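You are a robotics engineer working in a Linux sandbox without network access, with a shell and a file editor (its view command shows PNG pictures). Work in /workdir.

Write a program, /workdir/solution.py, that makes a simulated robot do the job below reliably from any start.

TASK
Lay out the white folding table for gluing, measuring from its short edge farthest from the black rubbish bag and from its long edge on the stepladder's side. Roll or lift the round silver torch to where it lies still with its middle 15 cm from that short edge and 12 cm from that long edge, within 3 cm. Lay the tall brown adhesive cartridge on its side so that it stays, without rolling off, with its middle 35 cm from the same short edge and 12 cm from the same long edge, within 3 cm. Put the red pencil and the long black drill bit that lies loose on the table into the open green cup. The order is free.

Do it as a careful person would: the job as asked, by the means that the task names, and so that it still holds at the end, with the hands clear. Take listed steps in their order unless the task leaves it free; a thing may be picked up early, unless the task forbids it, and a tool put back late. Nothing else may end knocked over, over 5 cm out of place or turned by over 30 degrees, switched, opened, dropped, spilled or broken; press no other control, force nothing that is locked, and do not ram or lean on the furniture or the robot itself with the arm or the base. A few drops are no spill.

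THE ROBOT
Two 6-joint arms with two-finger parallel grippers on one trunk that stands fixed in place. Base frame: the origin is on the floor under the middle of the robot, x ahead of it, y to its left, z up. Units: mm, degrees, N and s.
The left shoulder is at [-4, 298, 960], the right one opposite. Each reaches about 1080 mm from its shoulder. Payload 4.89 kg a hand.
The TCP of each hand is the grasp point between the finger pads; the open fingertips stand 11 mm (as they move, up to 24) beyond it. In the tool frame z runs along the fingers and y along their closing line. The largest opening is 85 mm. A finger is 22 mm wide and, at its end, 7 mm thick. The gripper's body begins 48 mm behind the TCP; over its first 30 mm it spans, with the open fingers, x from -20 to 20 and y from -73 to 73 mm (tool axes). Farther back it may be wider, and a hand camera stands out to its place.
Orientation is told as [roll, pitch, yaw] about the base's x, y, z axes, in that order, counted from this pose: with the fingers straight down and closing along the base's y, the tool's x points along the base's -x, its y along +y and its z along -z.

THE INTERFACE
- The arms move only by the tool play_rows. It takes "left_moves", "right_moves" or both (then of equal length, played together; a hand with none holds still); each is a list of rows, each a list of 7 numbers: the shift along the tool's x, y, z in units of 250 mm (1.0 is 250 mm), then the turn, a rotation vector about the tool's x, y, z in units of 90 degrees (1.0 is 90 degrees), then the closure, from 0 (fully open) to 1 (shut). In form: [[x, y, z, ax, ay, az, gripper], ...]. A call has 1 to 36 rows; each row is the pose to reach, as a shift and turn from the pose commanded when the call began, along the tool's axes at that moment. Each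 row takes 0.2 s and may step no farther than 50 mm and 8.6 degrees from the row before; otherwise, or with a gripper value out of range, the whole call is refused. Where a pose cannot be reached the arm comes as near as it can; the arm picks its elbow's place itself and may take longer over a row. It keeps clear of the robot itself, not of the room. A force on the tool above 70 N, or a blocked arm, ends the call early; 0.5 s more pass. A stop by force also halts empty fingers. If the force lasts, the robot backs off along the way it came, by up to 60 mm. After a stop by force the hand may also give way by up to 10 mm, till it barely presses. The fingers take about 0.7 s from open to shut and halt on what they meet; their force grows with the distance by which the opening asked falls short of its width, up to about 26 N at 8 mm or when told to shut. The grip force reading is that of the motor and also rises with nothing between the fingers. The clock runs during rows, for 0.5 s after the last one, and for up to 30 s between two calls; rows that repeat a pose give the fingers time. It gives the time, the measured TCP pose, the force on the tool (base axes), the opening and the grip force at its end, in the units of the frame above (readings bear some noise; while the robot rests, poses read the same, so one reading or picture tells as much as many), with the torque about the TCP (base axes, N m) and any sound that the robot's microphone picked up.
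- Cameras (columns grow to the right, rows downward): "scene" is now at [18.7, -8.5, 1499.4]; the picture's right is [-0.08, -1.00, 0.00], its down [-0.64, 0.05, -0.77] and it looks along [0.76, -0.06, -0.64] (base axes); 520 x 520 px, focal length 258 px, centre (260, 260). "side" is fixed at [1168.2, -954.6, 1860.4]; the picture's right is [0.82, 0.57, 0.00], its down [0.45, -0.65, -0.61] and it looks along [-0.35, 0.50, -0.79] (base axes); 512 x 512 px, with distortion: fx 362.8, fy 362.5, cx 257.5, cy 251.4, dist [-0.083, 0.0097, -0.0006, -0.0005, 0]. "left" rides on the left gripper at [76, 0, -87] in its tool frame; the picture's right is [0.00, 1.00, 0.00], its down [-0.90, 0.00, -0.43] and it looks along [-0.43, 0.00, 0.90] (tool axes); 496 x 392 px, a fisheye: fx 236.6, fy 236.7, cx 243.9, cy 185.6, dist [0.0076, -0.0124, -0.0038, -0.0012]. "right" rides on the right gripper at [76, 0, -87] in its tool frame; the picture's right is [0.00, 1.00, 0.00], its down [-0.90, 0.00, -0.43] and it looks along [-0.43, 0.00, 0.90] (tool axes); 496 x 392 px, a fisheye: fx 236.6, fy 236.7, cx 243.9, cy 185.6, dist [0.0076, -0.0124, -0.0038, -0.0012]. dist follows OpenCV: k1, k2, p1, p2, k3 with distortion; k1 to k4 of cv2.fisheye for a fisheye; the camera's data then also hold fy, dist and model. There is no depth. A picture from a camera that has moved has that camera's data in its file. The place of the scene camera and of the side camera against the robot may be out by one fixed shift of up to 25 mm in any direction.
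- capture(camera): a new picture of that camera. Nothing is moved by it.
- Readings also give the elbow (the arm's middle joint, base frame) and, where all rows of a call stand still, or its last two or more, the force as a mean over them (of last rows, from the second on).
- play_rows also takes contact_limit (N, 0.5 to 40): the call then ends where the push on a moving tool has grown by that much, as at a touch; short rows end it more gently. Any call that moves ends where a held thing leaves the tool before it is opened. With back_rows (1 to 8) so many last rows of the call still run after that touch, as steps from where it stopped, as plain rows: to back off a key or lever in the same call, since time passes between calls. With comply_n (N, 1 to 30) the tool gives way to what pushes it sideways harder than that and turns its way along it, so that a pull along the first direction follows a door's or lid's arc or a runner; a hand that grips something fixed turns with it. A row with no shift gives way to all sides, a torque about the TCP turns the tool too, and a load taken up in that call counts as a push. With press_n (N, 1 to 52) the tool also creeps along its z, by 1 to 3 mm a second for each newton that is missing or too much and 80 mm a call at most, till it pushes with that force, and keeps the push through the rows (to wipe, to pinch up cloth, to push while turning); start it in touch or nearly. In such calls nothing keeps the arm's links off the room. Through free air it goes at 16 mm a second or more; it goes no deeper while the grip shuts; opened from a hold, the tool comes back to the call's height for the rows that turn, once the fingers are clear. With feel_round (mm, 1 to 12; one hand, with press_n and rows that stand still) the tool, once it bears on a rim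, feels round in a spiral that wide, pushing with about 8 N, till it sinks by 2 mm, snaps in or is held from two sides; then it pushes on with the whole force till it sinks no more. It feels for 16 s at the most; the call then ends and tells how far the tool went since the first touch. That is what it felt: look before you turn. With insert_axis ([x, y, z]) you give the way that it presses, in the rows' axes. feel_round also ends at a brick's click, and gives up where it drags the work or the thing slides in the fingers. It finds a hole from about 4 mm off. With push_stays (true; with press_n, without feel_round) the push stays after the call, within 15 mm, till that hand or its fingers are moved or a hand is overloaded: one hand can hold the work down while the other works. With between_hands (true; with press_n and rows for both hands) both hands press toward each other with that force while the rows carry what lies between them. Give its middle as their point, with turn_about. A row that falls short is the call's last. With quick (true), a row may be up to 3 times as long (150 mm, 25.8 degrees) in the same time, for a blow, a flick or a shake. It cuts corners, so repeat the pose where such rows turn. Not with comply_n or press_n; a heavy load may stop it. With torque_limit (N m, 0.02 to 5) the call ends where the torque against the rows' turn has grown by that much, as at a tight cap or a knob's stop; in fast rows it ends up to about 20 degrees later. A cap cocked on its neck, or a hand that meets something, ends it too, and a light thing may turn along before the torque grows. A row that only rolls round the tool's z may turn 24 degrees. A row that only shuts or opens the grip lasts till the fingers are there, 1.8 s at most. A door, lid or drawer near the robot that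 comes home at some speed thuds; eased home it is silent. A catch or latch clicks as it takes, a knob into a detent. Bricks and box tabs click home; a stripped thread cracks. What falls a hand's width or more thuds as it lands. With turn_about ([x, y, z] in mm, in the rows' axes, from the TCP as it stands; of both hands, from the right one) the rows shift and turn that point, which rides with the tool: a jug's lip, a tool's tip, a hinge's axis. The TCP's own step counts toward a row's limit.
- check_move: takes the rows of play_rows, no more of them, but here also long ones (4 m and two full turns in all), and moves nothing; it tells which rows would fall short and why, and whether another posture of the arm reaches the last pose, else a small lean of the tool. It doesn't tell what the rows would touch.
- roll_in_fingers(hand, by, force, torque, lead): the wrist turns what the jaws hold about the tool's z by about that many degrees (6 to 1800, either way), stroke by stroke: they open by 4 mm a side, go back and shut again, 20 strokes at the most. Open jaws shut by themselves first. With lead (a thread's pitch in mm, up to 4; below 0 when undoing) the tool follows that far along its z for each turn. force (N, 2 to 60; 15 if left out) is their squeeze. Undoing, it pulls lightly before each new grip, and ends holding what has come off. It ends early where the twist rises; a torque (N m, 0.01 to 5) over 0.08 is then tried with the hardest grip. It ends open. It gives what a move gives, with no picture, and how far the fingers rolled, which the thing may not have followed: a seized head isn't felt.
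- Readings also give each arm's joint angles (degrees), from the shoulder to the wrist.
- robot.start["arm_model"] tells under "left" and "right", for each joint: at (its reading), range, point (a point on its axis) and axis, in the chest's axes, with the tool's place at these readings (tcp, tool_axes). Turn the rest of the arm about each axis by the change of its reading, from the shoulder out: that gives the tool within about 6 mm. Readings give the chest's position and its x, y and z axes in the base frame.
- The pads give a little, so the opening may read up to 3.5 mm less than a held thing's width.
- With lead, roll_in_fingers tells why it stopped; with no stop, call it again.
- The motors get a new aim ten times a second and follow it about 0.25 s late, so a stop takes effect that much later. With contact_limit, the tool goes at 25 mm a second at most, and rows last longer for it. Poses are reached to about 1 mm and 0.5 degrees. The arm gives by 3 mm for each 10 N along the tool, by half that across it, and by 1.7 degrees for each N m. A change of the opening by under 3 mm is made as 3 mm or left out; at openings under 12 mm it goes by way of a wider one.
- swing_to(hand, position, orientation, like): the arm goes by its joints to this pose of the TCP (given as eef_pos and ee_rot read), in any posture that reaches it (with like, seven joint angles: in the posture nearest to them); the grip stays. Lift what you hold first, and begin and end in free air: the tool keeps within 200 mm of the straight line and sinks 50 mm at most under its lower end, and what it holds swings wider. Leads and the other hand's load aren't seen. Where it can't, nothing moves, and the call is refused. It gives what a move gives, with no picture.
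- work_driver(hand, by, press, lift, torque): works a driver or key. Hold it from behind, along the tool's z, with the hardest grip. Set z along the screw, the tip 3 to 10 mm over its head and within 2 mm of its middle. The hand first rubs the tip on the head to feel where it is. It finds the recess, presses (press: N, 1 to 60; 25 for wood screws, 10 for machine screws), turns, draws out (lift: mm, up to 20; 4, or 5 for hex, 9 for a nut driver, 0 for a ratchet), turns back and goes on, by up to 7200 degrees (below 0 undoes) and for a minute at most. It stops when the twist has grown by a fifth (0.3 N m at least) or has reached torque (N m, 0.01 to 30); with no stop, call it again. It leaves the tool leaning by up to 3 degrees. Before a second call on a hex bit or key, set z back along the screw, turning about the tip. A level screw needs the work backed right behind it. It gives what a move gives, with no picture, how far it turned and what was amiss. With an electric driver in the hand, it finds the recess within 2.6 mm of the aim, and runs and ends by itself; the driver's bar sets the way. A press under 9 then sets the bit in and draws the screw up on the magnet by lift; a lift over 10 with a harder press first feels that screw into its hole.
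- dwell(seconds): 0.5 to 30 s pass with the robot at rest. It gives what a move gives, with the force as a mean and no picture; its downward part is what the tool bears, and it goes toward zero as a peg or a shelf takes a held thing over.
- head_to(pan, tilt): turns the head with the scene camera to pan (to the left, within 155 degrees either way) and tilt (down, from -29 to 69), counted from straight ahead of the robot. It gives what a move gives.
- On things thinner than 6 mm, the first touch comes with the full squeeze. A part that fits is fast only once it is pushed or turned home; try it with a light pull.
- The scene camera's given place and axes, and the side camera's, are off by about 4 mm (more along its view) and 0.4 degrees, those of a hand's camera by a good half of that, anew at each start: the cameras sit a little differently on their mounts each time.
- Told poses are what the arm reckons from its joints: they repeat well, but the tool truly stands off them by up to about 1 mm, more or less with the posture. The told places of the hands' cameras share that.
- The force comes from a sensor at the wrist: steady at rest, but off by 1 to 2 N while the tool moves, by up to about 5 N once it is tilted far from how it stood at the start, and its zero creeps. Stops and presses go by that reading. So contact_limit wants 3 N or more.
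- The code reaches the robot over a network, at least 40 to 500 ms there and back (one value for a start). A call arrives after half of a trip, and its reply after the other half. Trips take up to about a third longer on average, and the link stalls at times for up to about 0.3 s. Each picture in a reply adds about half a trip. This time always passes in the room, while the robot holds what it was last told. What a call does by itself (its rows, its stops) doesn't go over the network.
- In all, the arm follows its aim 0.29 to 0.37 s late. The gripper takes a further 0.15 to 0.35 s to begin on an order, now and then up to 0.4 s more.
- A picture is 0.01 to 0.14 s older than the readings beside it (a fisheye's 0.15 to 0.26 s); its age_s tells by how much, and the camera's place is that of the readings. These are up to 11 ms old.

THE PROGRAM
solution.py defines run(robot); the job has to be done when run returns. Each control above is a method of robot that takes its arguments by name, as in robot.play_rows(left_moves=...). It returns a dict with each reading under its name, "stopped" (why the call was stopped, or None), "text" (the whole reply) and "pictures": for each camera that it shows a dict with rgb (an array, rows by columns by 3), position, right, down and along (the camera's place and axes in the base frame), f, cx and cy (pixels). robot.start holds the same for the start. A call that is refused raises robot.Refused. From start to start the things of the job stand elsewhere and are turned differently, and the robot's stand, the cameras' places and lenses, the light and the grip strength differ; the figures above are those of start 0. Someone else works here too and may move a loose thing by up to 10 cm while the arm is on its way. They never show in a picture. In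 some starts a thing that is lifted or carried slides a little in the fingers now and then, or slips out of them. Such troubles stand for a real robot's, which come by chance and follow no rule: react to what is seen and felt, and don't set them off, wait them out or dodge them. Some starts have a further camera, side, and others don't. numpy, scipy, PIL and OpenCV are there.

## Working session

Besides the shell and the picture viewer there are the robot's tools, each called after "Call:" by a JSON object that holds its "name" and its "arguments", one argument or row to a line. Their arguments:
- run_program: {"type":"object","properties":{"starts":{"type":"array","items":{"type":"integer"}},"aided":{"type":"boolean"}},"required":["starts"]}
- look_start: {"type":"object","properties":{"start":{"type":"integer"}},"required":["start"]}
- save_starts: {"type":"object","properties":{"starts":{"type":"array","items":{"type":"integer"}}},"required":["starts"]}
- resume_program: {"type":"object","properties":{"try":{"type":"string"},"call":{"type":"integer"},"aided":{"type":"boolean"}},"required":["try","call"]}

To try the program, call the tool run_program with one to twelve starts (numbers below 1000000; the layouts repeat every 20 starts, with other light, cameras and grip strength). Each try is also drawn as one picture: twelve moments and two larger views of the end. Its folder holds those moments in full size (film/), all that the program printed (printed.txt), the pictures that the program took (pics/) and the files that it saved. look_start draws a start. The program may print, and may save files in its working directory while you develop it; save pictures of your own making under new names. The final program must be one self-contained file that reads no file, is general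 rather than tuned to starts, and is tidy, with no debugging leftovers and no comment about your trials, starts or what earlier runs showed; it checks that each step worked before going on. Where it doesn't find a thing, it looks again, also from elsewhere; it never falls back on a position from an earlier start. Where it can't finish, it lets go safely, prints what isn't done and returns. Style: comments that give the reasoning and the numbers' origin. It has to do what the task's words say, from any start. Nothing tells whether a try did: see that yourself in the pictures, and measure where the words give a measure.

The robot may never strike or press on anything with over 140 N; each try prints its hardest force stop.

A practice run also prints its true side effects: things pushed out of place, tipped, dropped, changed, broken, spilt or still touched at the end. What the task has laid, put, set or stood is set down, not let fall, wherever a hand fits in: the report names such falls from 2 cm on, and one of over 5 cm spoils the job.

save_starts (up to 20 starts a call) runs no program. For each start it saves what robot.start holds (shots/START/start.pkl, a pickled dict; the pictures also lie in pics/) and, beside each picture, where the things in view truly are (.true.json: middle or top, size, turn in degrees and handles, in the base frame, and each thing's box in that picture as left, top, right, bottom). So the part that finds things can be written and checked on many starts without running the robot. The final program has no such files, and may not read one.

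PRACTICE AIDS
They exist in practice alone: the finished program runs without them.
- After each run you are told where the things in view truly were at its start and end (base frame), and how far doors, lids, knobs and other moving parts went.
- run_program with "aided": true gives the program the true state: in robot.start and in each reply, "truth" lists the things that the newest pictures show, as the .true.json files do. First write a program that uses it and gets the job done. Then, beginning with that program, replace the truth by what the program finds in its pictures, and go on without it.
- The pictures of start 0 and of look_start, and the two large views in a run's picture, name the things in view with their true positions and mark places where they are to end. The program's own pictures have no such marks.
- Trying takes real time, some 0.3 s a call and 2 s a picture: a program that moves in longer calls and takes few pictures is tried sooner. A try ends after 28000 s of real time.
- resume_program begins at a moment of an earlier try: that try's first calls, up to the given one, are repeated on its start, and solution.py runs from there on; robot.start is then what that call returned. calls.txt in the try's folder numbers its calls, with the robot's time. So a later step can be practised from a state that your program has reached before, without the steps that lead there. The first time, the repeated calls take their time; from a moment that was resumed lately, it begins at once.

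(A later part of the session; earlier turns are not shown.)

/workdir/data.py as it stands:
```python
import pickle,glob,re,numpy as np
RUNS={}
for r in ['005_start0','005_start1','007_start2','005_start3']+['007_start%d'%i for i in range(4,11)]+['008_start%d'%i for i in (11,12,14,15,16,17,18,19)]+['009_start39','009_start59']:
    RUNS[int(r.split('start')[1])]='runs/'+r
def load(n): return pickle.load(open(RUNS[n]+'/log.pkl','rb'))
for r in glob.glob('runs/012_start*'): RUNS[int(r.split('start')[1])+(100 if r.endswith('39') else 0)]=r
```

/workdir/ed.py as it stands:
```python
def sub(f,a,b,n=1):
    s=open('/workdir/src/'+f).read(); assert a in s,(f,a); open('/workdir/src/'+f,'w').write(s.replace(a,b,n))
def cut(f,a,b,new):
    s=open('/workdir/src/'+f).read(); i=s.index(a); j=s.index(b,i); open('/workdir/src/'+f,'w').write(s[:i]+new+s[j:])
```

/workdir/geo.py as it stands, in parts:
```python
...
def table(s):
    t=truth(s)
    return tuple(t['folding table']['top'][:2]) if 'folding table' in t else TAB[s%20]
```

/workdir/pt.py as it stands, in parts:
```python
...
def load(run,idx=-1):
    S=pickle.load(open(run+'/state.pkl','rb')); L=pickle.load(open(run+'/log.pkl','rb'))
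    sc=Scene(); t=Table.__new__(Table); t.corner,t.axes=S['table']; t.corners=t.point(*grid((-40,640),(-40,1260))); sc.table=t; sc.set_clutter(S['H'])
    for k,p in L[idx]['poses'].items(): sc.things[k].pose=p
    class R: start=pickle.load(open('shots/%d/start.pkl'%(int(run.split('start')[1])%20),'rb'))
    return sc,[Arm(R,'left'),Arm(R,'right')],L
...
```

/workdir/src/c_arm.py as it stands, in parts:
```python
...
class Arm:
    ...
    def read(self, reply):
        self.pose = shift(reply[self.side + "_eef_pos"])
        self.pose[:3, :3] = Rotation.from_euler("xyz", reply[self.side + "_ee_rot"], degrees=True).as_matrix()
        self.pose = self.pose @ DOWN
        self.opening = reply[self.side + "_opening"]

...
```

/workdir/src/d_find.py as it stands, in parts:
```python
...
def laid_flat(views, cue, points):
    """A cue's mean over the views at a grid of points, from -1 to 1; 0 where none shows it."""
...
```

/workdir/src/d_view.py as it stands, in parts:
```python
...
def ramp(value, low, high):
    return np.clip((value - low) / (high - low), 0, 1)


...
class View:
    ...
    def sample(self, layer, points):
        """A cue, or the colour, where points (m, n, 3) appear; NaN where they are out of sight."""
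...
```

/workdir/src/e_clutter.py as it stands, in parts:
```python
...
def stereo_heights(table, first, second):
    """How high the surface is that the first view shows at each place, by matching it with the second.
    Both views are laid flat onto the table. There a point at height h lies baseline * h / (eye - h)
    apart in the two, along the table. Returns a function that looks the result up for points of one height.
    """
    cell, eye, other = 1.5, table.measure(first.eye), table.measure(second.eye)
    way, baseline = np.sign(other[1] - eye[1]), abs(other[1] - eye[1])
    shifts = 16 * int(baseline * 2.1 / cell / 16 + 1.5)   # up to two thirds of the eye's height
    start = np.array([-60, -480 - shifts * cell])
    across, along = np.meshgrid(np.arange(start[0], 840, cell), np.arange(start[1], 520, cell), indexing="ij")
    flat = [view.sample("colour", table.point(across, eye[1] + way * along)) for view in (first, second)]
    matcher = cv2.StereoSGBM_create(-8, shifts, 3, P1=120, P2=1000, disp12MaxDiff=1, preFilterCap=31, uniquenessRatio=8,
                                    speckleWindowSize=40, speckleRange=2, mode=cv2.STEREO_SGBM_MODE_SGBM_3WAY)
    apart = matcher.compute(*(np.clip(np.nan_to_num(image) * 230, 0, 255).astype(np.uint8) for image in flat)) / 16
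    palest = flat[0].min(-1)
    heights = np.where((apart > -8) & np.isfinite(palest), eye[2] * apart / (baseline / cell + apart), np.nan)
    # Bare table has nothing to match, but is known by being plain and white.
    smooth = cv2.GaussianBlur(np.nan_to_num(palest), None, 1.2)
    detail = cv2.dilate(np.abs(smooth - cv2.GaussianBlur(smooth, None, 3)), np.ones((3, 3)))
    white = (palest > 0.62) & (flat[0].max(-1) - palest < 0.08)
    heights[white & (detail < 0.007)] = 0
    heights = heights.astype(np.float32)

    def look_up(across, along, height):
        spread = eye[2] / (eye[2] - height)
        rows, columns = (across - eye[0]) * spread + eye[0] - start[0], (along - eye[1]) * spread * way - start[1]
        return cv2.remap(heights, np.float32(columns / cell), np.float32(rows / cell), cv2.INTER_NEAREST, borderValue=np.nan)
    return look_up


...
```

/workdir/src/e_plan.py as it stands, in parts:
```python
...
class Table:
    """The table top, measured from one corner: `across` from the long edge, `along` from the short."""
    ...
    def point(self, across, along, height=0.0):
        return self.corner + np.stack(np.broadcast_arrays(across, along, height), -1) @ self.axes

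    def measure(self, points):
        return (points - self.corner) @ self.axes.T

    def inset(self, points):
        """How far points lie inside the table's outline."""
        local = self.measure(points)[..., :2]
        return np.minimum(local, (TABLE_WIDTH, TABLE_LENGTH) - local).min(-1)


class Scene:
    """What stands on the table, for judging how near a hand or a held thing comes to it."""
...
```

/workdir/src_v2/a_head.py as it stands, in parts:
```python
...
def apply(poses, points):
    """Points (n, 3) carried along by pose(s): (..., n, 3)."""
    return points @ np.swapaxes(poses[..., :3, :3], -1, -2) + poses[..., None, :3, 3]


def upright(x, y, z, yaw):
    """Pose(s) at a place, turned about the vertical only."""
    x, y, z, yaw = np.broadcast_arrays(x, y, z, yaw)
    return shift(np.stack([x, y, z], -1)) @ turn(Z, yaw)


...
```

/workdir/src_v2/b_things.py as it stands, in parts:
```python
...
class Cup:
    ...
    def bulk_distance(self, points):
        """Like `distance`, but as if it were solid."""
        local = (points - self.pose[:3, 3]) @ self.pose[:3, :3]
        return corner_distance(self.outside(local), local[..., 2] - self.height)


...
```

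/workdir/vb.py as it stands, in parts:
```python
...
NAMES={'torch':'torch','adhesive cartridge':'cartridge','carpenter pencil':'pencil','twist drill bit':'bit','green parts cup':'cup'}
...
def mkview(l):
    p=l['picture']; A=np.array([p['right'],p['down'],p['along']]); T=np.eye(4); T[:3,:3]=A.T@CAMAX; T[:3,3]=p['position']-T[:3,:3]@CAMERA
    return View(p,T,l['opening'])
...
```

View /workdir/v/a.png

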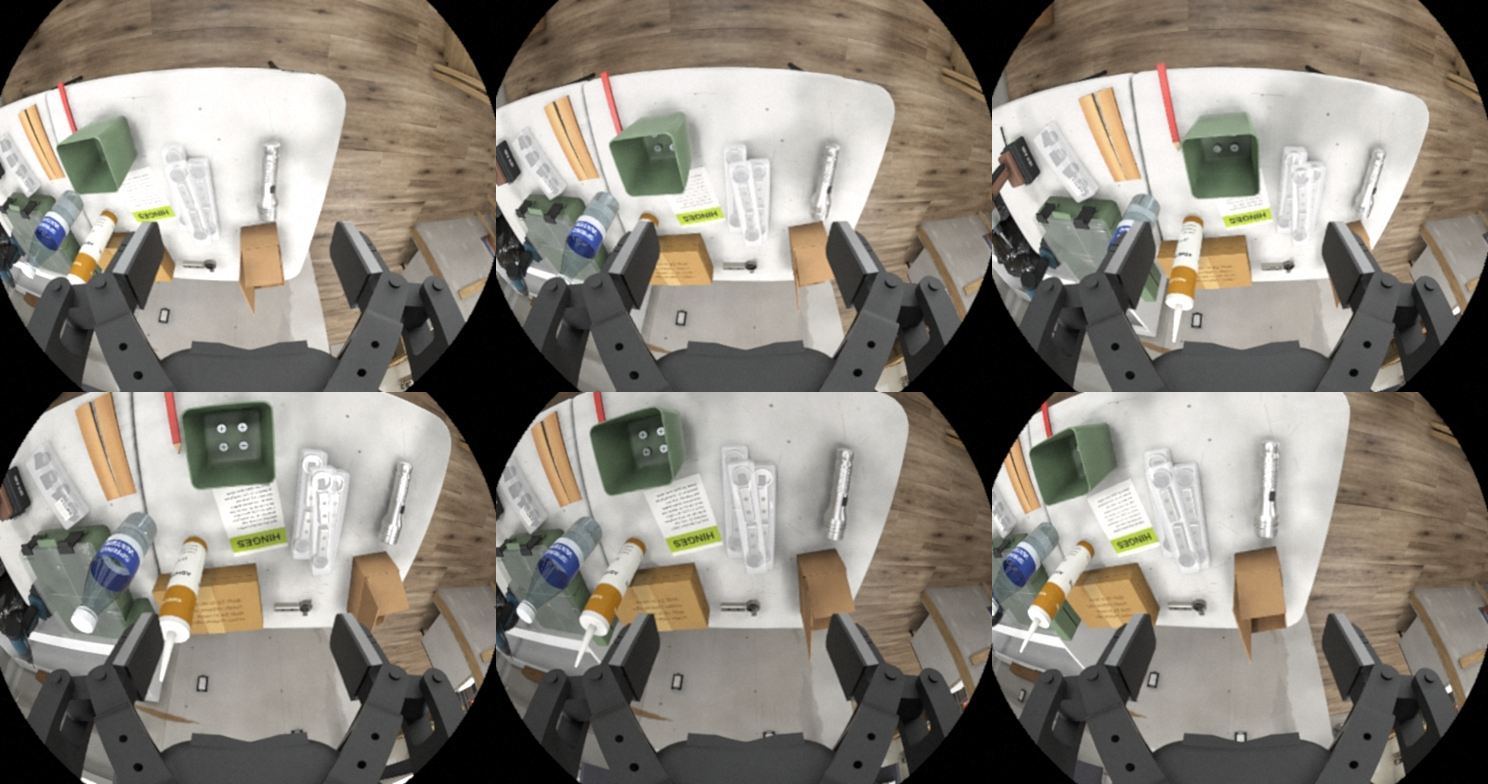

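```bash
cd /workdir && ls -d runs/*/log.pkl | tr '\n' ' '; echo; cat vb.py mh.py pt.py; df -h . | tail -1
```

```text
runs/002_start4/log.pkl runs/003_start0/log.pkl runs/004_start0/log.pkl runs/005_start0/log.pkl runs/005_start1/log.pkl runs/005_start2/log.pkl runs/005_start3/log.pkl runs/006_start2/log.pkl runs/007_start10/log.pkl runs/007_start2/log.pkl runs/007_start4/log.pkl runs/007_start5/log.pkl runs/007_start6/log.pkl runs/007_start7/log.pkl runs/007_start8/log.pkl runs/007_start9/log.pkl runs/008_start11/log.pkl runs/008_start12/log.pkl runs/008_start13/log.pkl runs/008_start14/log.pkl runs/008_start15/log.pkl runs/008_start16/log.pkl runs/008_start17/log.pkl runs/008_start18/log.pkl runs/008_start19/log.pkl runs/009_start19/log.pkl runs/009_start39/log.pkl runs/009_start59/log.pkl runs/010_start19/log.pkl runs/011_start19/log.pkl runs/012_start20/log.pkl runs/012_start24/log.pkl runs/012_start29/log.pkl runs/012_start33/log.pkl runs/012_start34/log.pkl runs/012_start39/log.pkl runs/013_start0/log.pkl runs/013_start10/log.pkl runs/014_start14/log.pkl runs/014_start19/log.pkl runs/015_start21/log.pkl runs/015_start23/log.pkl runs/015_start27/log.pkl runs/015_start31/log.pkl runs/016_start22/log.pkl runs/016_start25/log.pkl runs/016_start26/log.pkl runs/016_start28/log.pkl runs/016_start44/log.pkl runs/016_start49/log.pkl runs/018_start32/log.pkl runs/018_start35/log.pkl runs/018_start36/log.pkl runs/018_start37/log.pkl runs/018_start38/log.pkl runs/018_start53/log.pkl runs/020_start40/log.pkl runs/020_start41/log.pkl runs/020_start43/log.pkl runs/020_start47/log.pkl runs/020_start50/log.pkl runs/020_start54/log.pkl 
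import numpy as np,cv2,sys,time
G={}
exec(''.join(open(f'/workdir/src/{f}.py').read() for f in ('a_head','b_things','c_arm','d_view','d_find','e_clutter','e_plan')),G); globals().update(G)
from data import *
import geo
NAMES={'torch':'torch','adhesive cartridge':'cartridge','carpenter pencil':'pencil','twist drill bit':'bit','green parts cup':'cup'}
CAMAX=np.array([[0,1,0],[-.9,0,-.43],[-.43,0,.9]]); CAMAX=unit(CAMAX)
def mkview(l):
    p=l['picture']; A=np.array([p['right'],p['down'],p['along']]); T=np.eye(4); T[:3,:3]=A.T@CAMAX; T[:3,3]=p['position']-T[:3,:3]@CAMERA
    return View(p,T,l['opening'])
def true_pose(t,name):
    c=np.array(t['centre'],float)
    if name=='cup': return upright(c[0],c[1],TOP,t['yaw'])
    if name=='cartridge':
        if t['tilt']<20: return shift([c[0],c[1],TOP+142.5])@turn(Y,-90)
        return upright(c[0],c[1],c[2],t['yaw']-90)
    return upright(c[0],c[1],c[2],t['yaw'])
def truths(L,upto):
    T={}
    for l in L[:upto+1]:
        for t in l['truth'] or []:
            if t['name'] in NAMES: T[NAMES[t['name']]]=t
    return T
def true_table(n):
    tx,ty=geo.table(n%20); return Table(np.array([tx-300,ty+613]),X,-Y)
import cv2,numpy as np,sys
I=[cv2.resize(cv2.imread(f'/tmp/h{n}.png')[:420,100:1140],None,fx=.8,fy=.8,interpolation=cv2.INTER_AREA) for n in sys.argv[1:]]
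cv2.imwrite('v/a.png',np.vstack([np.hstack(I[i:i+2]) for i in range(0,len(I)-1,2)]))
# offline plan test from a run's state: pt.py run
from vb import *
import pickle
def load(run,idx=-1):
    S=pickle.load(open(run+'/state.pkl','rb')); L=pickle.load(open(run+'/log.pkl','rb'))
    sc=Scene(); t=Table.__new__(Table); t.corner,t.axes=S['table']; t.corners=t.point(*grid((-40,640),(-40,1260))); sc.table=t; sc.set_clutter(S['H'])
    for k,p in L[idx]['poses'].items(): sc.things[k].pose=p
    class R: start=pickle.load(open('shots/%d/start.pkl'%(int(run.split('start')[1])%20),'rb'))
    return sc,[Arm(R,'left'),Arm(R,'right')],L
if __name__=='__main__':
    sc,arms,L=load(sys.argv[1]); p=sc.things['pencil']
    for w in (stick_ways(sc,p),aside_ways(sc,p)):
        t=time.time(); pl=plan_handling(sc,arms,p,w); print(pl and (pl.cost,pl.grip[:3,3],carry_route(sc,p,pl,pl.tool)[:4,:3,3]-pl.tool[:3,3]),time.time()-t)
/dev/vda        252G  5.8G   76G   8% /
```

```bash
cd /workdir && mkdir -p votes && cat > cv.py <<'E'
# cache stereo votes for runs
from vb import *
import pickle,os
def rows_of(L,table):
    rows=[];last=None
    for l in L:
        if l['tag']=='survey': continue
        if l['tag']!='sweep': break
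        v=mkview(l); key=(l['camera'],table.measure(v.eye)[0]>25)
        if key!=last: rows.append([]); last=key
        rows[-1].append(v)
    return rows[:4]
if __name__=='__main__':
  for run in sys.argv[1:]:
    f='votes/'+os.path.basename(run)+'.pkl'
    if os.path.exists(f): continue
    t0=time.time()
    S=pickle.load(open(run+'/state.pkl','rb')); L=pickle.load(open(run+'/log.pkl','rb'))
    sc=Scene(); t=Table.__new__(Table); t.corner,t.axes=S['table']; sc.table=table=t
    rows=rows_of(L,t); across,along=sc.across,sc.along
    levels = np.r_[np.arange(12, 60, 4), np.arange(60, 272, 8)]
    surface, past = np.zeros((2, len(levels), *across.shape), np.uint8)
    for row in rows:
        for first, second in [*zip(row, row[1:]), *zip(row[2:], row)]:
            look_up = stereo_heights(table, first, second)
            for i, level in enumerate(levels):
                above = (look_up(across, along, level) - level) / (3 + level / 20)
                surface[i] += np.abs(above) <= 1
                past[i] += above < -1
    views=sum(rows,[]); P=table.point(across,along,5)
    wood=laid_flat(views,'wood',P)
    al,ac=np.meshgrid(np.arange(-60,1281,2.),np.arange(-60,661,2.)); P=table.point(ac,al,0)
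    C=np.stack([v.sample('colour',P).astype(np.float16) for v in views])
    T={}
    for l in L[:len(views)+2]:
        names=[u['name'] for u in l['truth'] or []]
        for n in set(names):
            if names.count(n)>=len(T.get(n,[])): T[n]=[u for u in l['truth'] if u['name']==n]
    pickle.dump(dict(surface=surface,past=past,wood=wood,S=S,T=T,flat=np.nanmedian(C.astype(np.float32),0)),open(f,'wb'))
    print(run,[len(r) for r in rows],'%.0fs'%(time.time()-t0),flush=True)
E
R=$(ls -d runs/01[2-9]_*/log.pkl runs/020_*/log.pkl | sed 's,/log.pkl,,'); echo $R | wc -w
(echo $R | tr ' ' '\n' | awk 'NR%2' | OMP_NUM_THREADS=1 xargs python -W ignore cv.py > /tmp/c1 2>&1 &  echo $R | tr ' ' '\n' | awk 'NR%2==0' | OMP_NUM_THREADS=1 xargs python -W ignore cv.py > /tmp/c2 2>&1; wait); cat /tmp/c1 /tmp/c2
```

```text
32
Traceback (most recent call last):
  File "/workdir/cv.py", line 18, in <module>
    S=pickle.load(open(run+'/state.pkl','rb')); L=pickle.load(open(run+'/log.pkl','rb'))
                  ~~~~^^^^^^^^^^^^^^^^^^^^^^^
FileNotFoundError: [Errno 2] No such file or directory: 'runs/012_start20/state.pkl'
Traceback (most recent call last):
  File "/workdir/cv.py", line 18, in <module>
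    S=pickle.load(open(run+'/state.pkl','rb')); L=pickle.load(open(run+'/log.pkl','rb'))
                  ~~~~^^^^^^^^^^^^^^^^^^^^^^^
FileNotFoundError: [Errno 2] No such file or directory: 'runs/012_start24/state.pkl'
```

```bash
cd /workdir && R=$(ls -d runs/*/state.pkl | sed 's,/state.pkl,,'); echo $R | wc -w
(echo $R | tr ' ' '\n' | awk 'NR%2' | OMP_NUM_THREADS=1 xargs python -W ignore cv.py > /tmp/c1 2>&1 &  echo $R | tr ' ' '\n' | awk 'NR%2==0' | OMP_NUM_THREADS=1 xargs python -W ignore cv.py > /tmp/c2 2>&1; wait); cat /tmp/c1 /tmp/c2
```

```text
26
runs/013_start0 [10, 8, 12, 12] 26s
runs/014_start14 [11, 9, 12, 12] 27s
runs/015_start21 [10, 7, 12, 12] 26s
runs/015_start27 [11, 8, 12, 12] 26s
runs/016_start22 [12, 10, 12, 12] 27s
runs/016_start26 [10, 7, 12, 12] 23s
runs/016_start44 [10, 9, 12, 12] 26s
runs/018_start32 [10, 7, 12, 12] 24s
runs/018_start36 [11, 8, 12, 12] 26s
runs/018_start38 [10, 8, 12, 12] 25s
runs/020_start40 [10, 8, 12, 12] 25s
runs/020_start43 [11, 9, 12, 12] 27s
runs/020_start50 [10, 8, 12, 12] 24s
runs/013_start10 [10, 9, 12, 12] 26s
runs/014_start19 [11, 9, 12, 12] 27s
runs/015_start23 [10, 9, 12, 12] 27s
runs/015_start31 [10, 8, 12, 12] 26s
runs/016_start25 [10, 7, 12, 12] 24s
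runs/016_start28 [10, 8, 12, 12] 24s
runs/016_start49 [11, 9, 12, 12] 27s
runs/018_start35 [10, 8, 12, 12] 24s
runs/018_start37 [11, 8, 12, 12] 26s
runs/018_start53 [11, 8, 12, 12] 25s
runs/020_start41 [10, 7, 12, 12] 24s
runs/020_start47 [11, 8, 12, 12] 27s
runs/020_start54 [11, 9, 12, 12] 26s
```

```bash
cd /workdir && cat > vv.py <<'E'
# post-process cached votes
from vb import *
import pickle,glob
levels = np.r_[np.arange(12, 60, 4), np.arange(60, 272, 8)]
def get(run):
    D=pickle.load(open(glob.glob('votes/*%s.pkl'%run)[0],'rb')); sc=Scene(); t=Table.__new__(Table); t.corner,t.axes=D['S']['table']; sc.table=t
    for k,p in D['S']['poses'].items(): sc.things[k].pose=p
    return sc,D
def raw(sc,D,ratio=3,least=3):
    table,across,along=sc.table,sc.across,sc.along; surface,past=D['surface'],D['past']
    heights, on_table = np.zeros(across.shape, int), table.inset(table.point(across, along)) > 6
    for i, level in enumerate(levels):
        solid = on_table & (surface[i] >= (least if level<60 else 3)) & (surface[i] > past[i] / (ratio if level < 60 else 2))
        for thing in sc.things.values():
            if thing.pose is not None:
                solid[solid] = thing.bulk_distance(table.point(across[solid], along[solid], level)) > 12 + 18 * ramp(level, 150, 250)
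        heights[solid] = level
    return ndimage.median_filter(heights, 3)
def post(heights,D):
    heights=heights.copy()
    wood = ndimage.binary_opening(D['wood']>.2, np.ones((4, 4)))
    heights[ndimage.binary_dilation(wood, iterations=4) & (heights <= 20)] = 0
    patches, _ = ndimage.label(heights)
    heights[np.bincount(patches.ravel())[patches] < 30] = 0
    low = ndimage.binary_opening(ndimage.binary_closing(heights > 0, np.ones((9, 9))), np.ones((6, 6)))
    return np.maximum.reduce([ndimage.grey_opening(heights * (low | (heights > 40)), 3), 28 * low, 10 * wood])
def show(H,sc,D,flat=False):
    if flat: im=np.uint8(np.clip(np.nan_to_num(D['flat'][...,::-1])*220,0,255)); im=cv2.resize(im,(H.shape[1]*2,H.shape[0]*2))
    else: im=cv2.resize(cv2.applyColorMap(np.uint8(np.clip(H*4,0,255)),cv2.COLORMAP_TURBO),None,fx=2,fy=2,interpolation=0)
    for n,ts in D['T'].items():
        for t in ts:
            if t.get('size') and t.get('centre') and n not in('folding table','cam fitting') and t['centre'][2]>870:
                s=np.array(t['size'])/2; P=apply(upright(*t['centre'],t['yaw']),np.array([[1,1,0],[1,-1,0],[-1,-1,0],[-1,1,0]])*s)
                q=(sc.table.measure(P)[:,1::-1]+62)/2
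                cv2.polylines(im,[np.int32(q.round())],True,(0,255,0) if n in NAMES else (255,255,255) if not flat else (255,0,0),1)
    return im[::-1][90:]
if __name__=='__main__':
    rows=[]
    for r in sys.argv[1:]:
        sc,D=get(r); h=raw(sc,D); rows.append(np.hstack([show(h,sc,D,True)[:,:450],show(h,sc,D)[:,:450],show(raw(sc,D,1),sc,D)[:,:450],show(post(h,D),sc,D)[:,:450]]))
    cv2.imwrite('v/a.png',np.vstack(rows))
E
python vv.py 020_start54 014_start14 016_start22 018_start35
```

```text
(no output)
```

View /workdir/v/a.png

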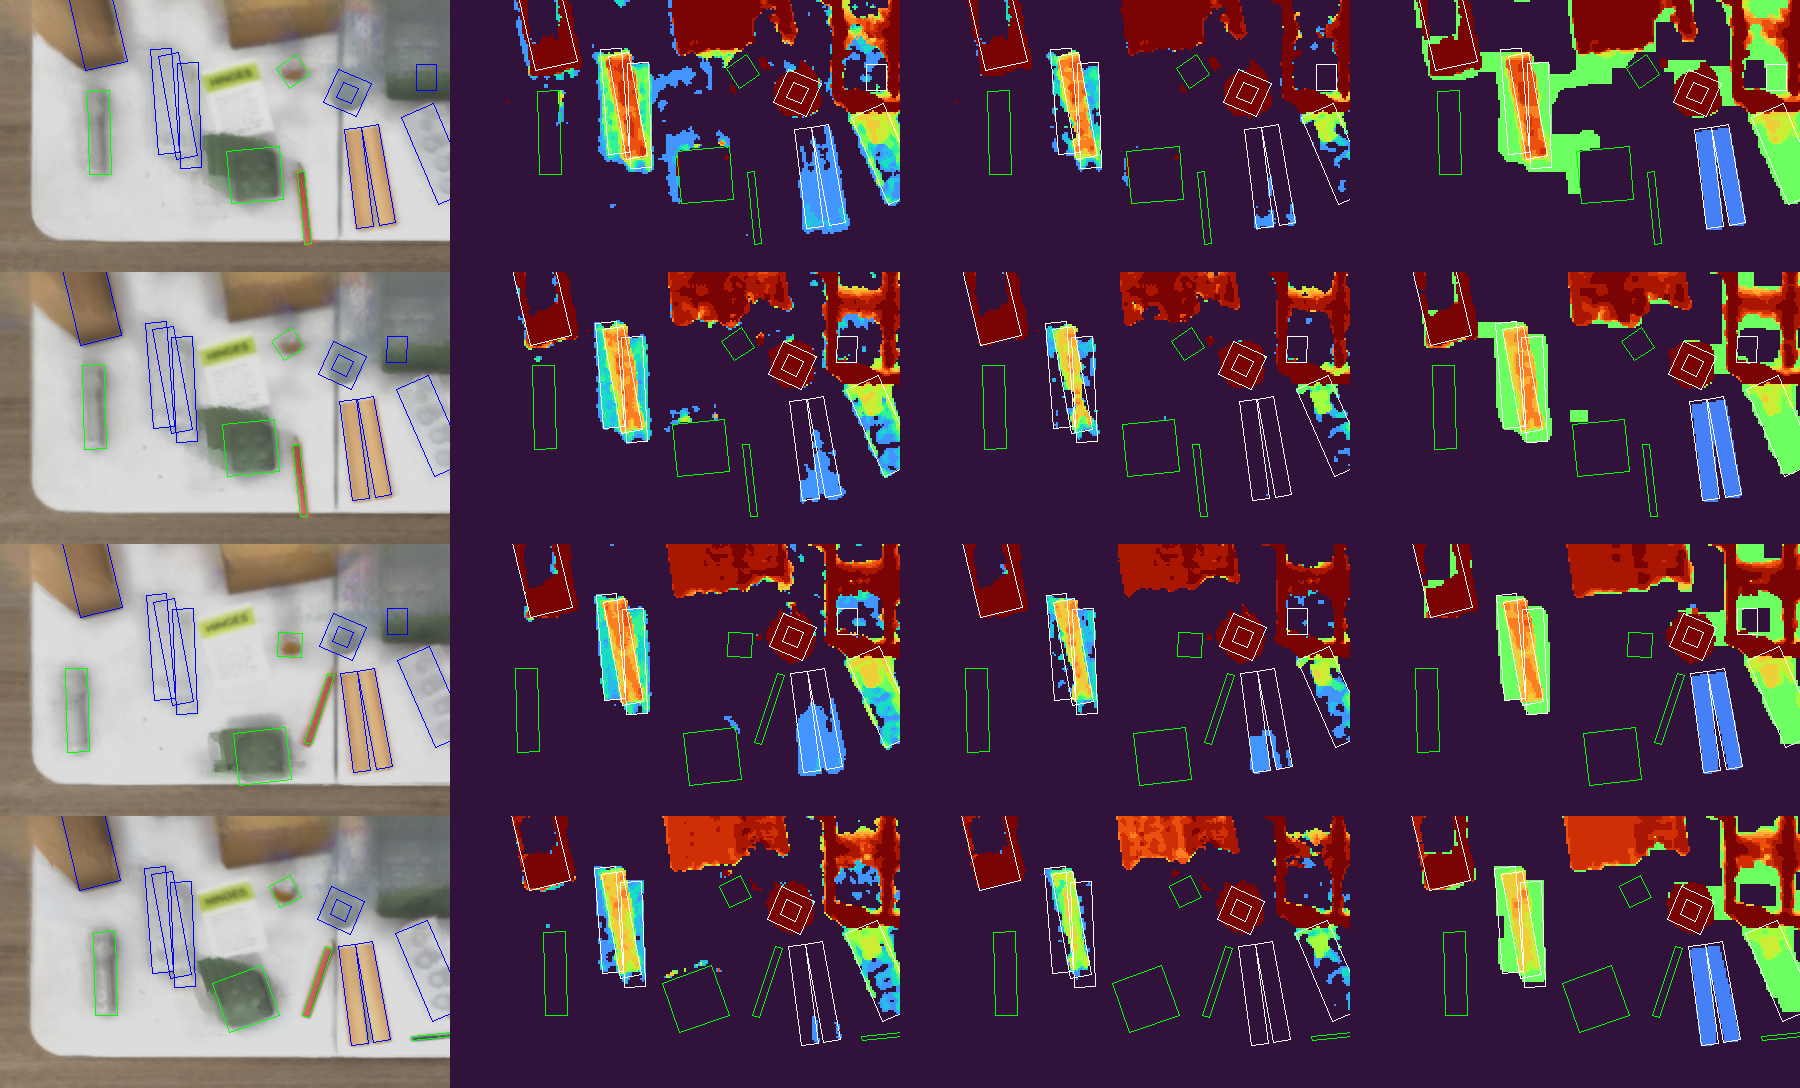

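```bash
cd /workdir && cat > hb.py <<'E'
from cv import *
for run in sys.argv[1:]:
    S=pickle.load(open(run+'/state.pkl','rb')); L=pickle.load(open(run+'/log.pkl','rb'))
    sc=Scene(); t=Table.__new__(Table); t.corner,t.axes=S['table']; sc.table=table=t
    rows=rows_of(L,t); across,along=sc.across,sc.along; on=table.inset(table.point(across,along))>20; out=[]
    for row in rows:
        hs=[]
        for first, second in zip(row[2:], row):
            h=stereo_heights(table, first, second)(across,along,0); hs.append(np.where((h!=0)&on&(np.abs(h)<15),h,np.nan))
        hs=np.array(hs); a=hs[np.isfinite(hs)]
        c,e=np.histogram(a,np.arange(-15,15.1,.5)); c=ndimage.gaussian_filter1d(c.astype(float),3)
        near=hs[:,across<200]; far=hs[:,across>=200]
        out.append('%5.1f m%5.1f (%4.1f %4.1f)'%(np.median(a),e[c.argmax()]+.25,np.nanmedian(near),np.nanmedian(far)))
    print(run[5:].ljust(12),' | '.join(out),flush=True)
E
(OMP_NUM_THREADS=1 python -W ignore hb.py runs/020_start54 runs/014_start14 runs/016_start22 runs/018_start35 runs/020_start40 > /tmp/c1 2>&1 & OMP_NUM_THREADS=1 python -W ignore hb.py runs/020_start41 runs/020_start43 runs/020_start47 runs/020_start50 runs/018_start53 > /tmp/c2 2>&1; wait); cat /tmp/c1 /tmp/c2
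```

```text
020_start54    7.4 m  9.8 ( 8.3  6.7) |   6.1 m  5.8 ( 6.8  5.8) |   4.0 m  4.8 ( 4.0  3.7) |   3.1 m  4.8 ( 2.5  3.1)
014_start14    4.9 m  5.2 ( 5.5  4.6) |   3.7 m  4.8 ( 4.0  3.4) |   0.9 m  0.2 ( 1.2  0.9) |   0.6 m  0.2 ( 0.9  0.6)
016_start22    4.0 m  4.8 ( 4.9  3.1) |   1.2 m  0.2 ( 1.9  0.9) |   5.2 m  5.2 ( 5.5  4.9) |   4.9 m  4.8 ( 5.0  4.3)
018_start35   -4.4 m -5.2 (-4.7 -3.7) |  -4.8 m -5.8 (-4.8 -4.8) |   1.2 m  4.8 ( 1.6  0.3) |   1.9 m  4.2 ( 2.8  1.3)
020_start40    0.3 m -4.2 ( 0.3  0.3) |  -1.6 m -4.2 (-1.9 -1.3) |   1.6 m  4.2 ( 1.6  1.2) |   0.9 m -0.2 ( 1.2  0.6)
020_start41    3.4 m  4.8 ( 3.7  3.1) |   0.3 m -4.2 ( 0.3  0.3) |  -1.6 m -4.8 (-1.9 -0.9) |  -1.9 m -4.8 (-2.8 -1.3)
020_start43    2.1 m  4.8 ( 2.2  1.9) |   0.6 m  0.2 ( 0.9  0.6) |   6.4 m  9.2 ( 7.0  5.8) |   5.5 m  5.2 ( 5.8  5.2)
020_start47    0.3 m -4.8 (-0.3  0.9) |  -1.3 m -4.2 (-2.5 -0.9) |  -1.2 m -4.8 (-1.3 -0.9) |  -1.3 m -4.8 (-1.3 -1.3)
020_start50    2.5 m  4.8 ( 3.4  1.6) |  -0.3 m -0.2 ( 0.6 -0.3) |   3.4 m  4.2 ( 3.4  3.1) |   2.2 m  4.2 ( 2.2  2.2)
018_start53    0.6 m -4.2 ( 0.9  0.6) |  -0.3 m -1.2 (-0.3 -0.6) |  -4.1 m -4.8 (-4.4 -2.5) |  -3.8 m -4.8 (-4.1 -3.4)
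```

```bash
cd /workdir && python - <<'E'
from ed import *
f='src/e_clutter.py'
cut(f,'    palest = flat[0].min(-1)\n','    def look_up','''    # Bare table has nothing to match, but is known by being plain and white.
    palest = flat[0].min(-1)
    smooth = cv2.GaussianBlur(np.nan_to_num(palest), None, 1.2)
    detail = cv2.dilate(np.abs(smooth - cv2.GaussianBlur(smooth, None, 3)), np.ones((3, 3)))
    bare = (palest > 0.62) & (flat[0].max(-1) - palest < 0.08) & (detail < 0.007)
    matched = (apart > -8) & np.isfinite(palest) & ~bare
    # The camera's errors shift all heights by up to 7 mm. Print, seam and shadows show where zero is.
    level = matched & (table.inset(places) > 20) & (np.abs(apart) * cell / baseline * eye[2] < 15)
    apart -= np.median(apart[level]) if level.sum() > 200 else 0
    heights = np.select([bare, matched], [0, eye[2] * apart / (baseline / cell + apart)], np.nan).astype(np.float32)

''')
sub(f,'''    flat = [view.sample("colour", table.point(across, eye[1] + way * along)) for view in (first, second)]
''','''    places = table.point(across, eye[1] + way * along)
    flat = [view.sample("colour", places) for view in (first, second)]
''')
E
sed -n 1,42p src/e_clutter.py; cat ed.py
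```

```text
# ---------------------------------------------------------------------------------- the clutter

def stereo_heights(table, first, second):
    """How high the surface is that the first view shows at each place, by matching it with the second.

    Both views are laid flat onto the table. There a point at height h lies baseline * h / (eye - h)
    apart in the two, along the table. Returns a function that looks the result up for points of one height.
    """
    cell, eye, other = 1.5, table.measure(first.eye), table.measure(second.eye)
    way, baseline = np.sign(other[1] - eye[1]), abs(other[1] - eye[1])
    shifts = 16 * int(baseline * 2.1 / cell / 16 + 1.5)   # up to two thirds of the eye's height
    start = np.array([-60, -480 - shifts * cell])
    across, along = np.meshgrid(np.arange(start[0], 840, cell), np.arange(start[1], 520, cell), indexing="ij")
    flat = [view.sample("colour", table.point(across, eye[1] + way * along)) for view in (first, second)]
    matcher = cv2.StereoSGBM_create(-8, shifts, 3, P1=120, P2=1000, disp12MaxDiff=1, preFilterCap=31, uniquenessRatio=8,
                                    speckleWindowSize=40, speckleRange=2, mode=cv2.STEREO_SGBM_MODE_SGBM_3WAY)
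    apart = matcher.compute(*(np.clip(np.nan_to_num(image) * 230, 0, 255).astype(np.uint8) for image in flat)) / 16
    palest = flat[0].min(-1)
    heights = np.where((apart > -8) & np.isfinite(palest), eye[2] * apart / (baseline / cell + apart), np.nan)
    # Bare table has nothing to match, but is known by being plain and white.
    smooth = cv2.GaussianBlur(np.nan_to_num(palest), None, 1.2)
    detail = cv2.dilate(np.abs(smooth - cv2.GaussianBlur(smooth, None, 3)), np.ones((3, 3)))
    white = (palest > 0.62) & (flat[0].max(-1) - palest < 0.08)
    heights[white & (detail < 0.007)] = 0
    heights = heights.astype(np.float32)

    def look_up(across, along, height):
        spread = eye[2] / (eye[2] - height)
        rows, columns = (across - eye[0]) * spread + eye[0] - start[0], (along - eye[1]) * spread * way - start[1]
        return cv2.remap(heights, np.float32(columns / cell), np.float32(rows / cell), cv2.INTER_NEAREST, borderValue=np.nan)
    return look_up


def clutter_heights(scene, rows):
    """A height map of all on the table that is not part of the job, from rows of views along it.

    Each pair of neighbouring views votes on each point in space: it shows a surface there, or it
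    sees past it. A place is as high as the highest point that the votes find to be a surface.
    """
    table, across, along = scene.table, scene.across, scene.along
    levels = np.r_[np.arange(12, 60, 4), np.arange(60, 272, 8)]   # below 12 mm, print can't be told from things
    surface, past = np.zeros((2, len(levels), *across.shape), np.uint8)
def sub(f,a,b,n=1):
    s=open('/workdir/src/'+f).read(); assert a in s,(f,a); open('/workdir/src/'+f,'w').write(s.replace(a,b,n))
def cut(f,a,b,new):
    s=open('/workdir/src/'+f).read(); i=s.index(a); j=s.index(b,i); open('/workdir/src/'+f,'w').write(s[:i]+new+s[j:])Traceback (most recent call last):
  File "<stdin>", line 3, in <module>
  File "/workdir/ed.py", line 4, in cut
    s=open('/workdir/src/'+f).read(); i=s.index(a); j=s.index(b,i); open('/workdir/src/'+f,'w').write(s[:i]+new+s[j:])
      ~~~~^^^^^^^^^^^^^^^^^^^
FileNotFoundError: [Errno 2] No such file or directory: '/workdir/src/src/e_clutter.py'
```

```bash
cd /workdir && cp -r src src_v3 && python - <<'E'
from ed import *
f='e_clutter.py'
cut(f,'    palest = flat[0].min(-1)\n','    def look_up','''    # Bare table has nothing to match, but is known by being plain and white.
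    palest = flat[0].min(-1)
    smooth = cv2.GaussianBlur(np.nan_to_num(palest), None, 1.2)
    detail = cv2.dilate(np.abs(smooth - cv2.GaussianBlur(smooth, None, 3)), np.ones((3, 3)))
    bare = (palest > 0.62) & (flat[0].max(-1) - palest < 0.08) & (detail < 0.007)
    matched = (apart > -8) & np.isfinite(palest) & ~bare
    # The camera's errors shift all heights by up to 7 mm. Print, seam and shadows show where zero is.
    level = matched & (table.inset(places) > 20) & (np.abs(apart) * cell / baseline * eye[2] < 15)
    apart -= np.median(apart[level]) if level.sum() > 200 else 0
    heights = np.select([bare, matched], [0, eye[2] * apart / (baseline / cell + apart)], np.nan).astype(np.float32)

''')
sub(f,'''    flat = [view.sample("colour", table.point(across, eye[1] + way * along)) for view in (first, second)]
''','''    places = table.point(across, eye[1] + way * along)
    flat = [view.sample("colour", places) for view in (first, second)]
''')
E
mv votes votes0; mkdir votes; R=$(ls -d runs/*/state.pkl | sed 's,/state.pkl,,')
(echo $R | tr ' ' '\n' | awk 'NR%2' | OMP_NUM_THREADS=1 xargs python -W ignore cv.py > /tmp/c1 2>&1 &  echo $R | tr ' ' '\n' | awk 'NR%2==0' | OMP_NUM_THREADS=1 xargs python -W ignore cv.py > /tmp/c2 2>&1; wait); tail -n2 /tmp/c1 /tmp/c2
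cat > va.py <<'E'
from vv import *
runs=sorted(f[6:-4] for f in glob.glob('votes/*.pkl'))[int(sys.argv[1]):int(sys.argv[2])]; ims=[]
for r in runs:
    sc,D=get(r); im=show(post(raw(sc,D),D),sc,D)[:,:600].copy(); cv2.putText(im,r,(5,260),0,.5,(255,255,255)); ims.append(im)
while len(ims)%3: ims.append(ims[0]*0)
cv2.imwrite('v/a.png',np.vstack([np.hstack(ims[i:i+3]) for i in range(0,len(ims),3)]))
E
python va.py 14 26
```

```text
==> /tmp/c1 <==
runs/020_start43 [11, 9, 12, 12] 35s
runs/020_start50 [10, 8, 12, 12] 35s

==> /tmp/c2 <==
runs/020_start47 [11, 8, 12, 12] 35s
runs/020_start54 [11, 9, 12, 12] 36s
```

View /workdir/v/a.png

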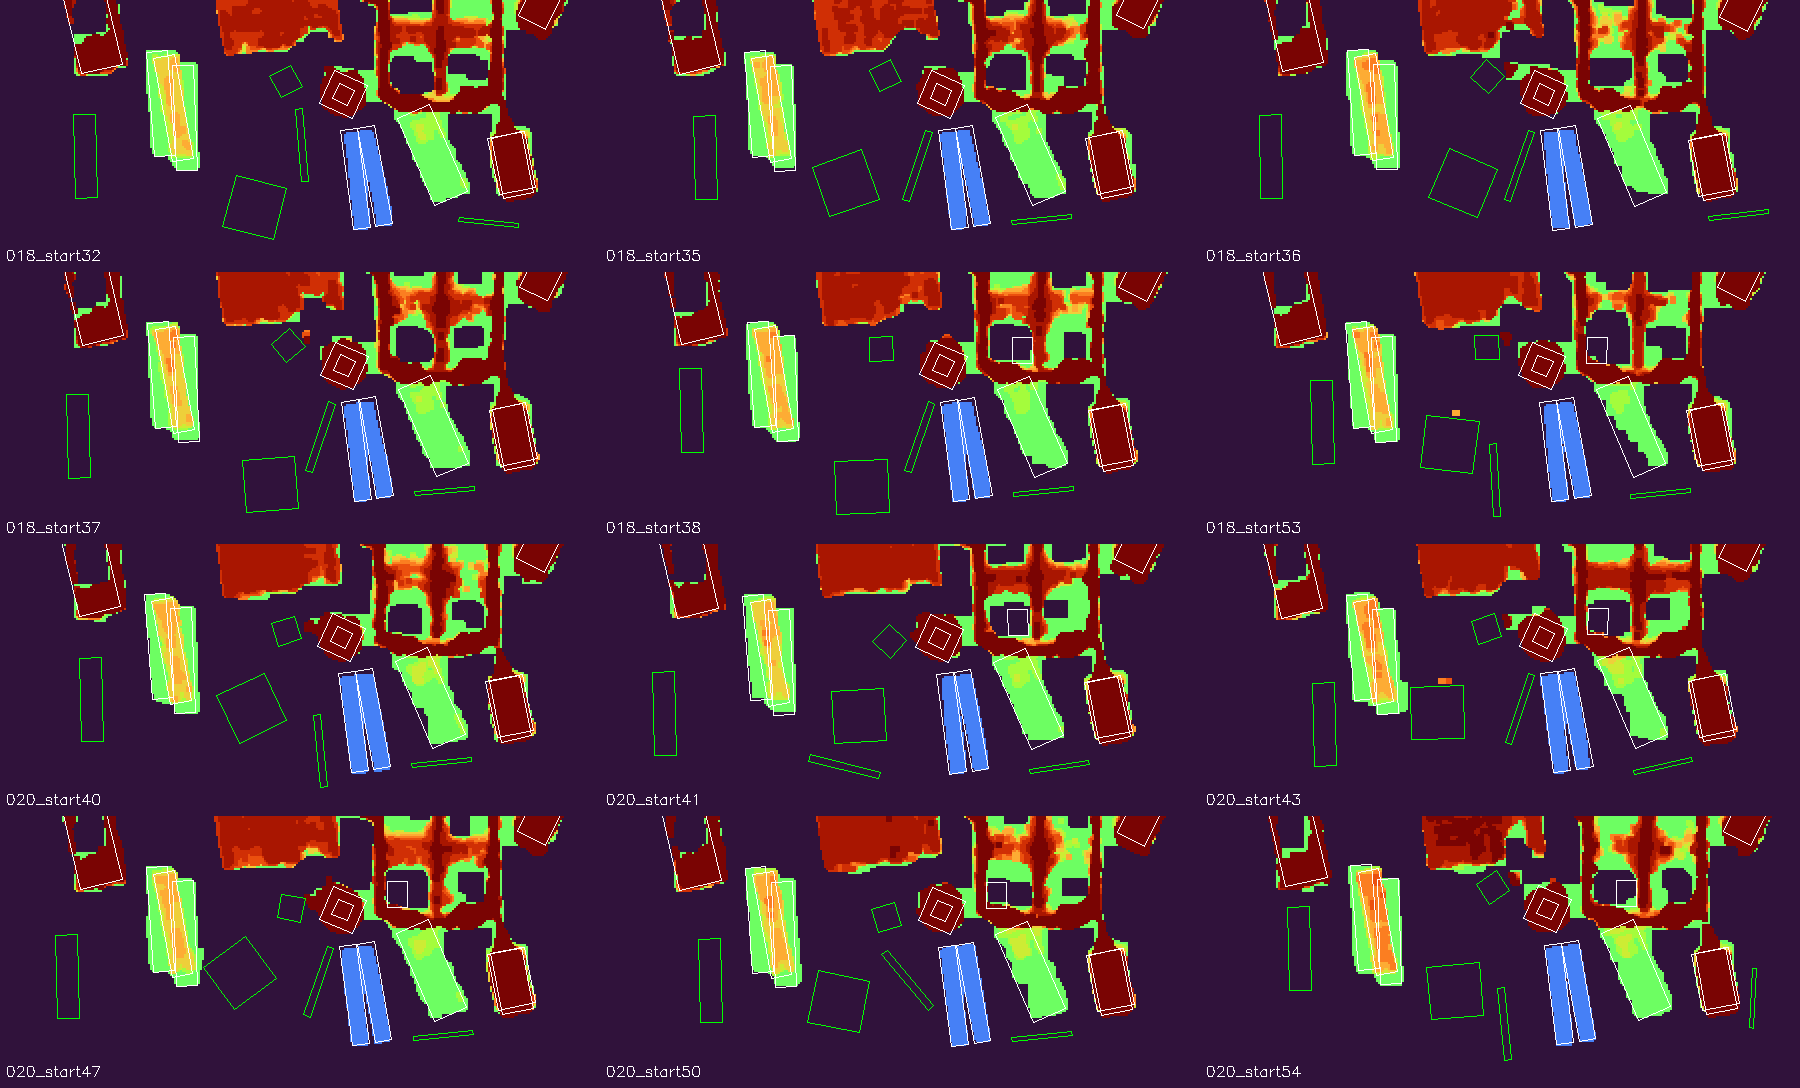

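```bash
cd /workdir && python - <<'E'
from ed import *
f='e_clutter.py'
cut(f,'    patches, _ = ndimage.label(heights)\n','    low = ndimage','''    heights = without_specks(heights)
''')
sub(f,'''    return np.maximum.reduce([ndimage.grey_opening(heights * (low | (heights > 40)), 3), 28 * low, 10 * wood])
''','''    heights = np.maximum(ndimage.grey_opening(heights * (low | (heights > 40)), 3), 28 * low)
    return np.maximum(without_specks(heights), 10 * wood)
''')
sub(f,'''def clutter_heights(''','''def without_specks(heights):
    """Patches under 30 cells, about 22 mm square, are false matches."""
    patches, _ = ndimage.label(heights)
    return heights * (np.bincount(patches.ravel())[patches] >= 30)


def clutter_heights(''')
s=open('vv.py').read()
s=s.replace("return np.maximum.reduce([ndimage.grey_opening(heights * (low | (heights > 40)), 3), 28 * low, 10 * wood])","return np.maximum(without_specks(np.maximum(ndimage.grey_opening(heights * (low | (heights > 40)), 3), 28 * low)), 10 * wood)")
open('vv.py','w').write(s)
E
tail -18 src/e_clutter.py; python va.py 0 14
```

```text
        # Matching smears things out by up to 12 mm, and more near the camera; that goes with the job's own things.
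        for thing in scene.things.values():
            if thing.pose is not None:
                solid[solid] = thing.bulk_distance(table.point(across[solid], along[solid], level)) > 12 + 18 * ramp(level, 150, 250)
        heights[solid] = level
    heights = ndimage.median_filter(heights, 3)
    # Thin wood is too low for the matching, but shows by its colour.
    wood = laid_flat([view for row in rows for view in row], "wood", table.point(across, along, 5)) > 0.2
    wood = ndimage.binary_opening(wood, np.ones((4, 4)))
    heights[ndimage.binary_dilation(wood, iterations=4) & (heights <= 20)] = 0
    # Clear plastic shows only at its rims and contents, so gaps of up to 36 mm are closed and low things
    # taken as 28 mm high. What is low and under 24 mm wide even then is a false match along a shadow.
    heights = without_specks(heights)
    low = ndimage.binary_opening(ndimage.binary_closing(heights > 0, np.ones((9, 9))), np.ones((6, 6)))
    heights = np.maximum(ndimage.grey_opening(heights * (low | (heights > 40)), 3), 28 * low)
    return np.maximum(without_specks(heights), 10 * wood)
```

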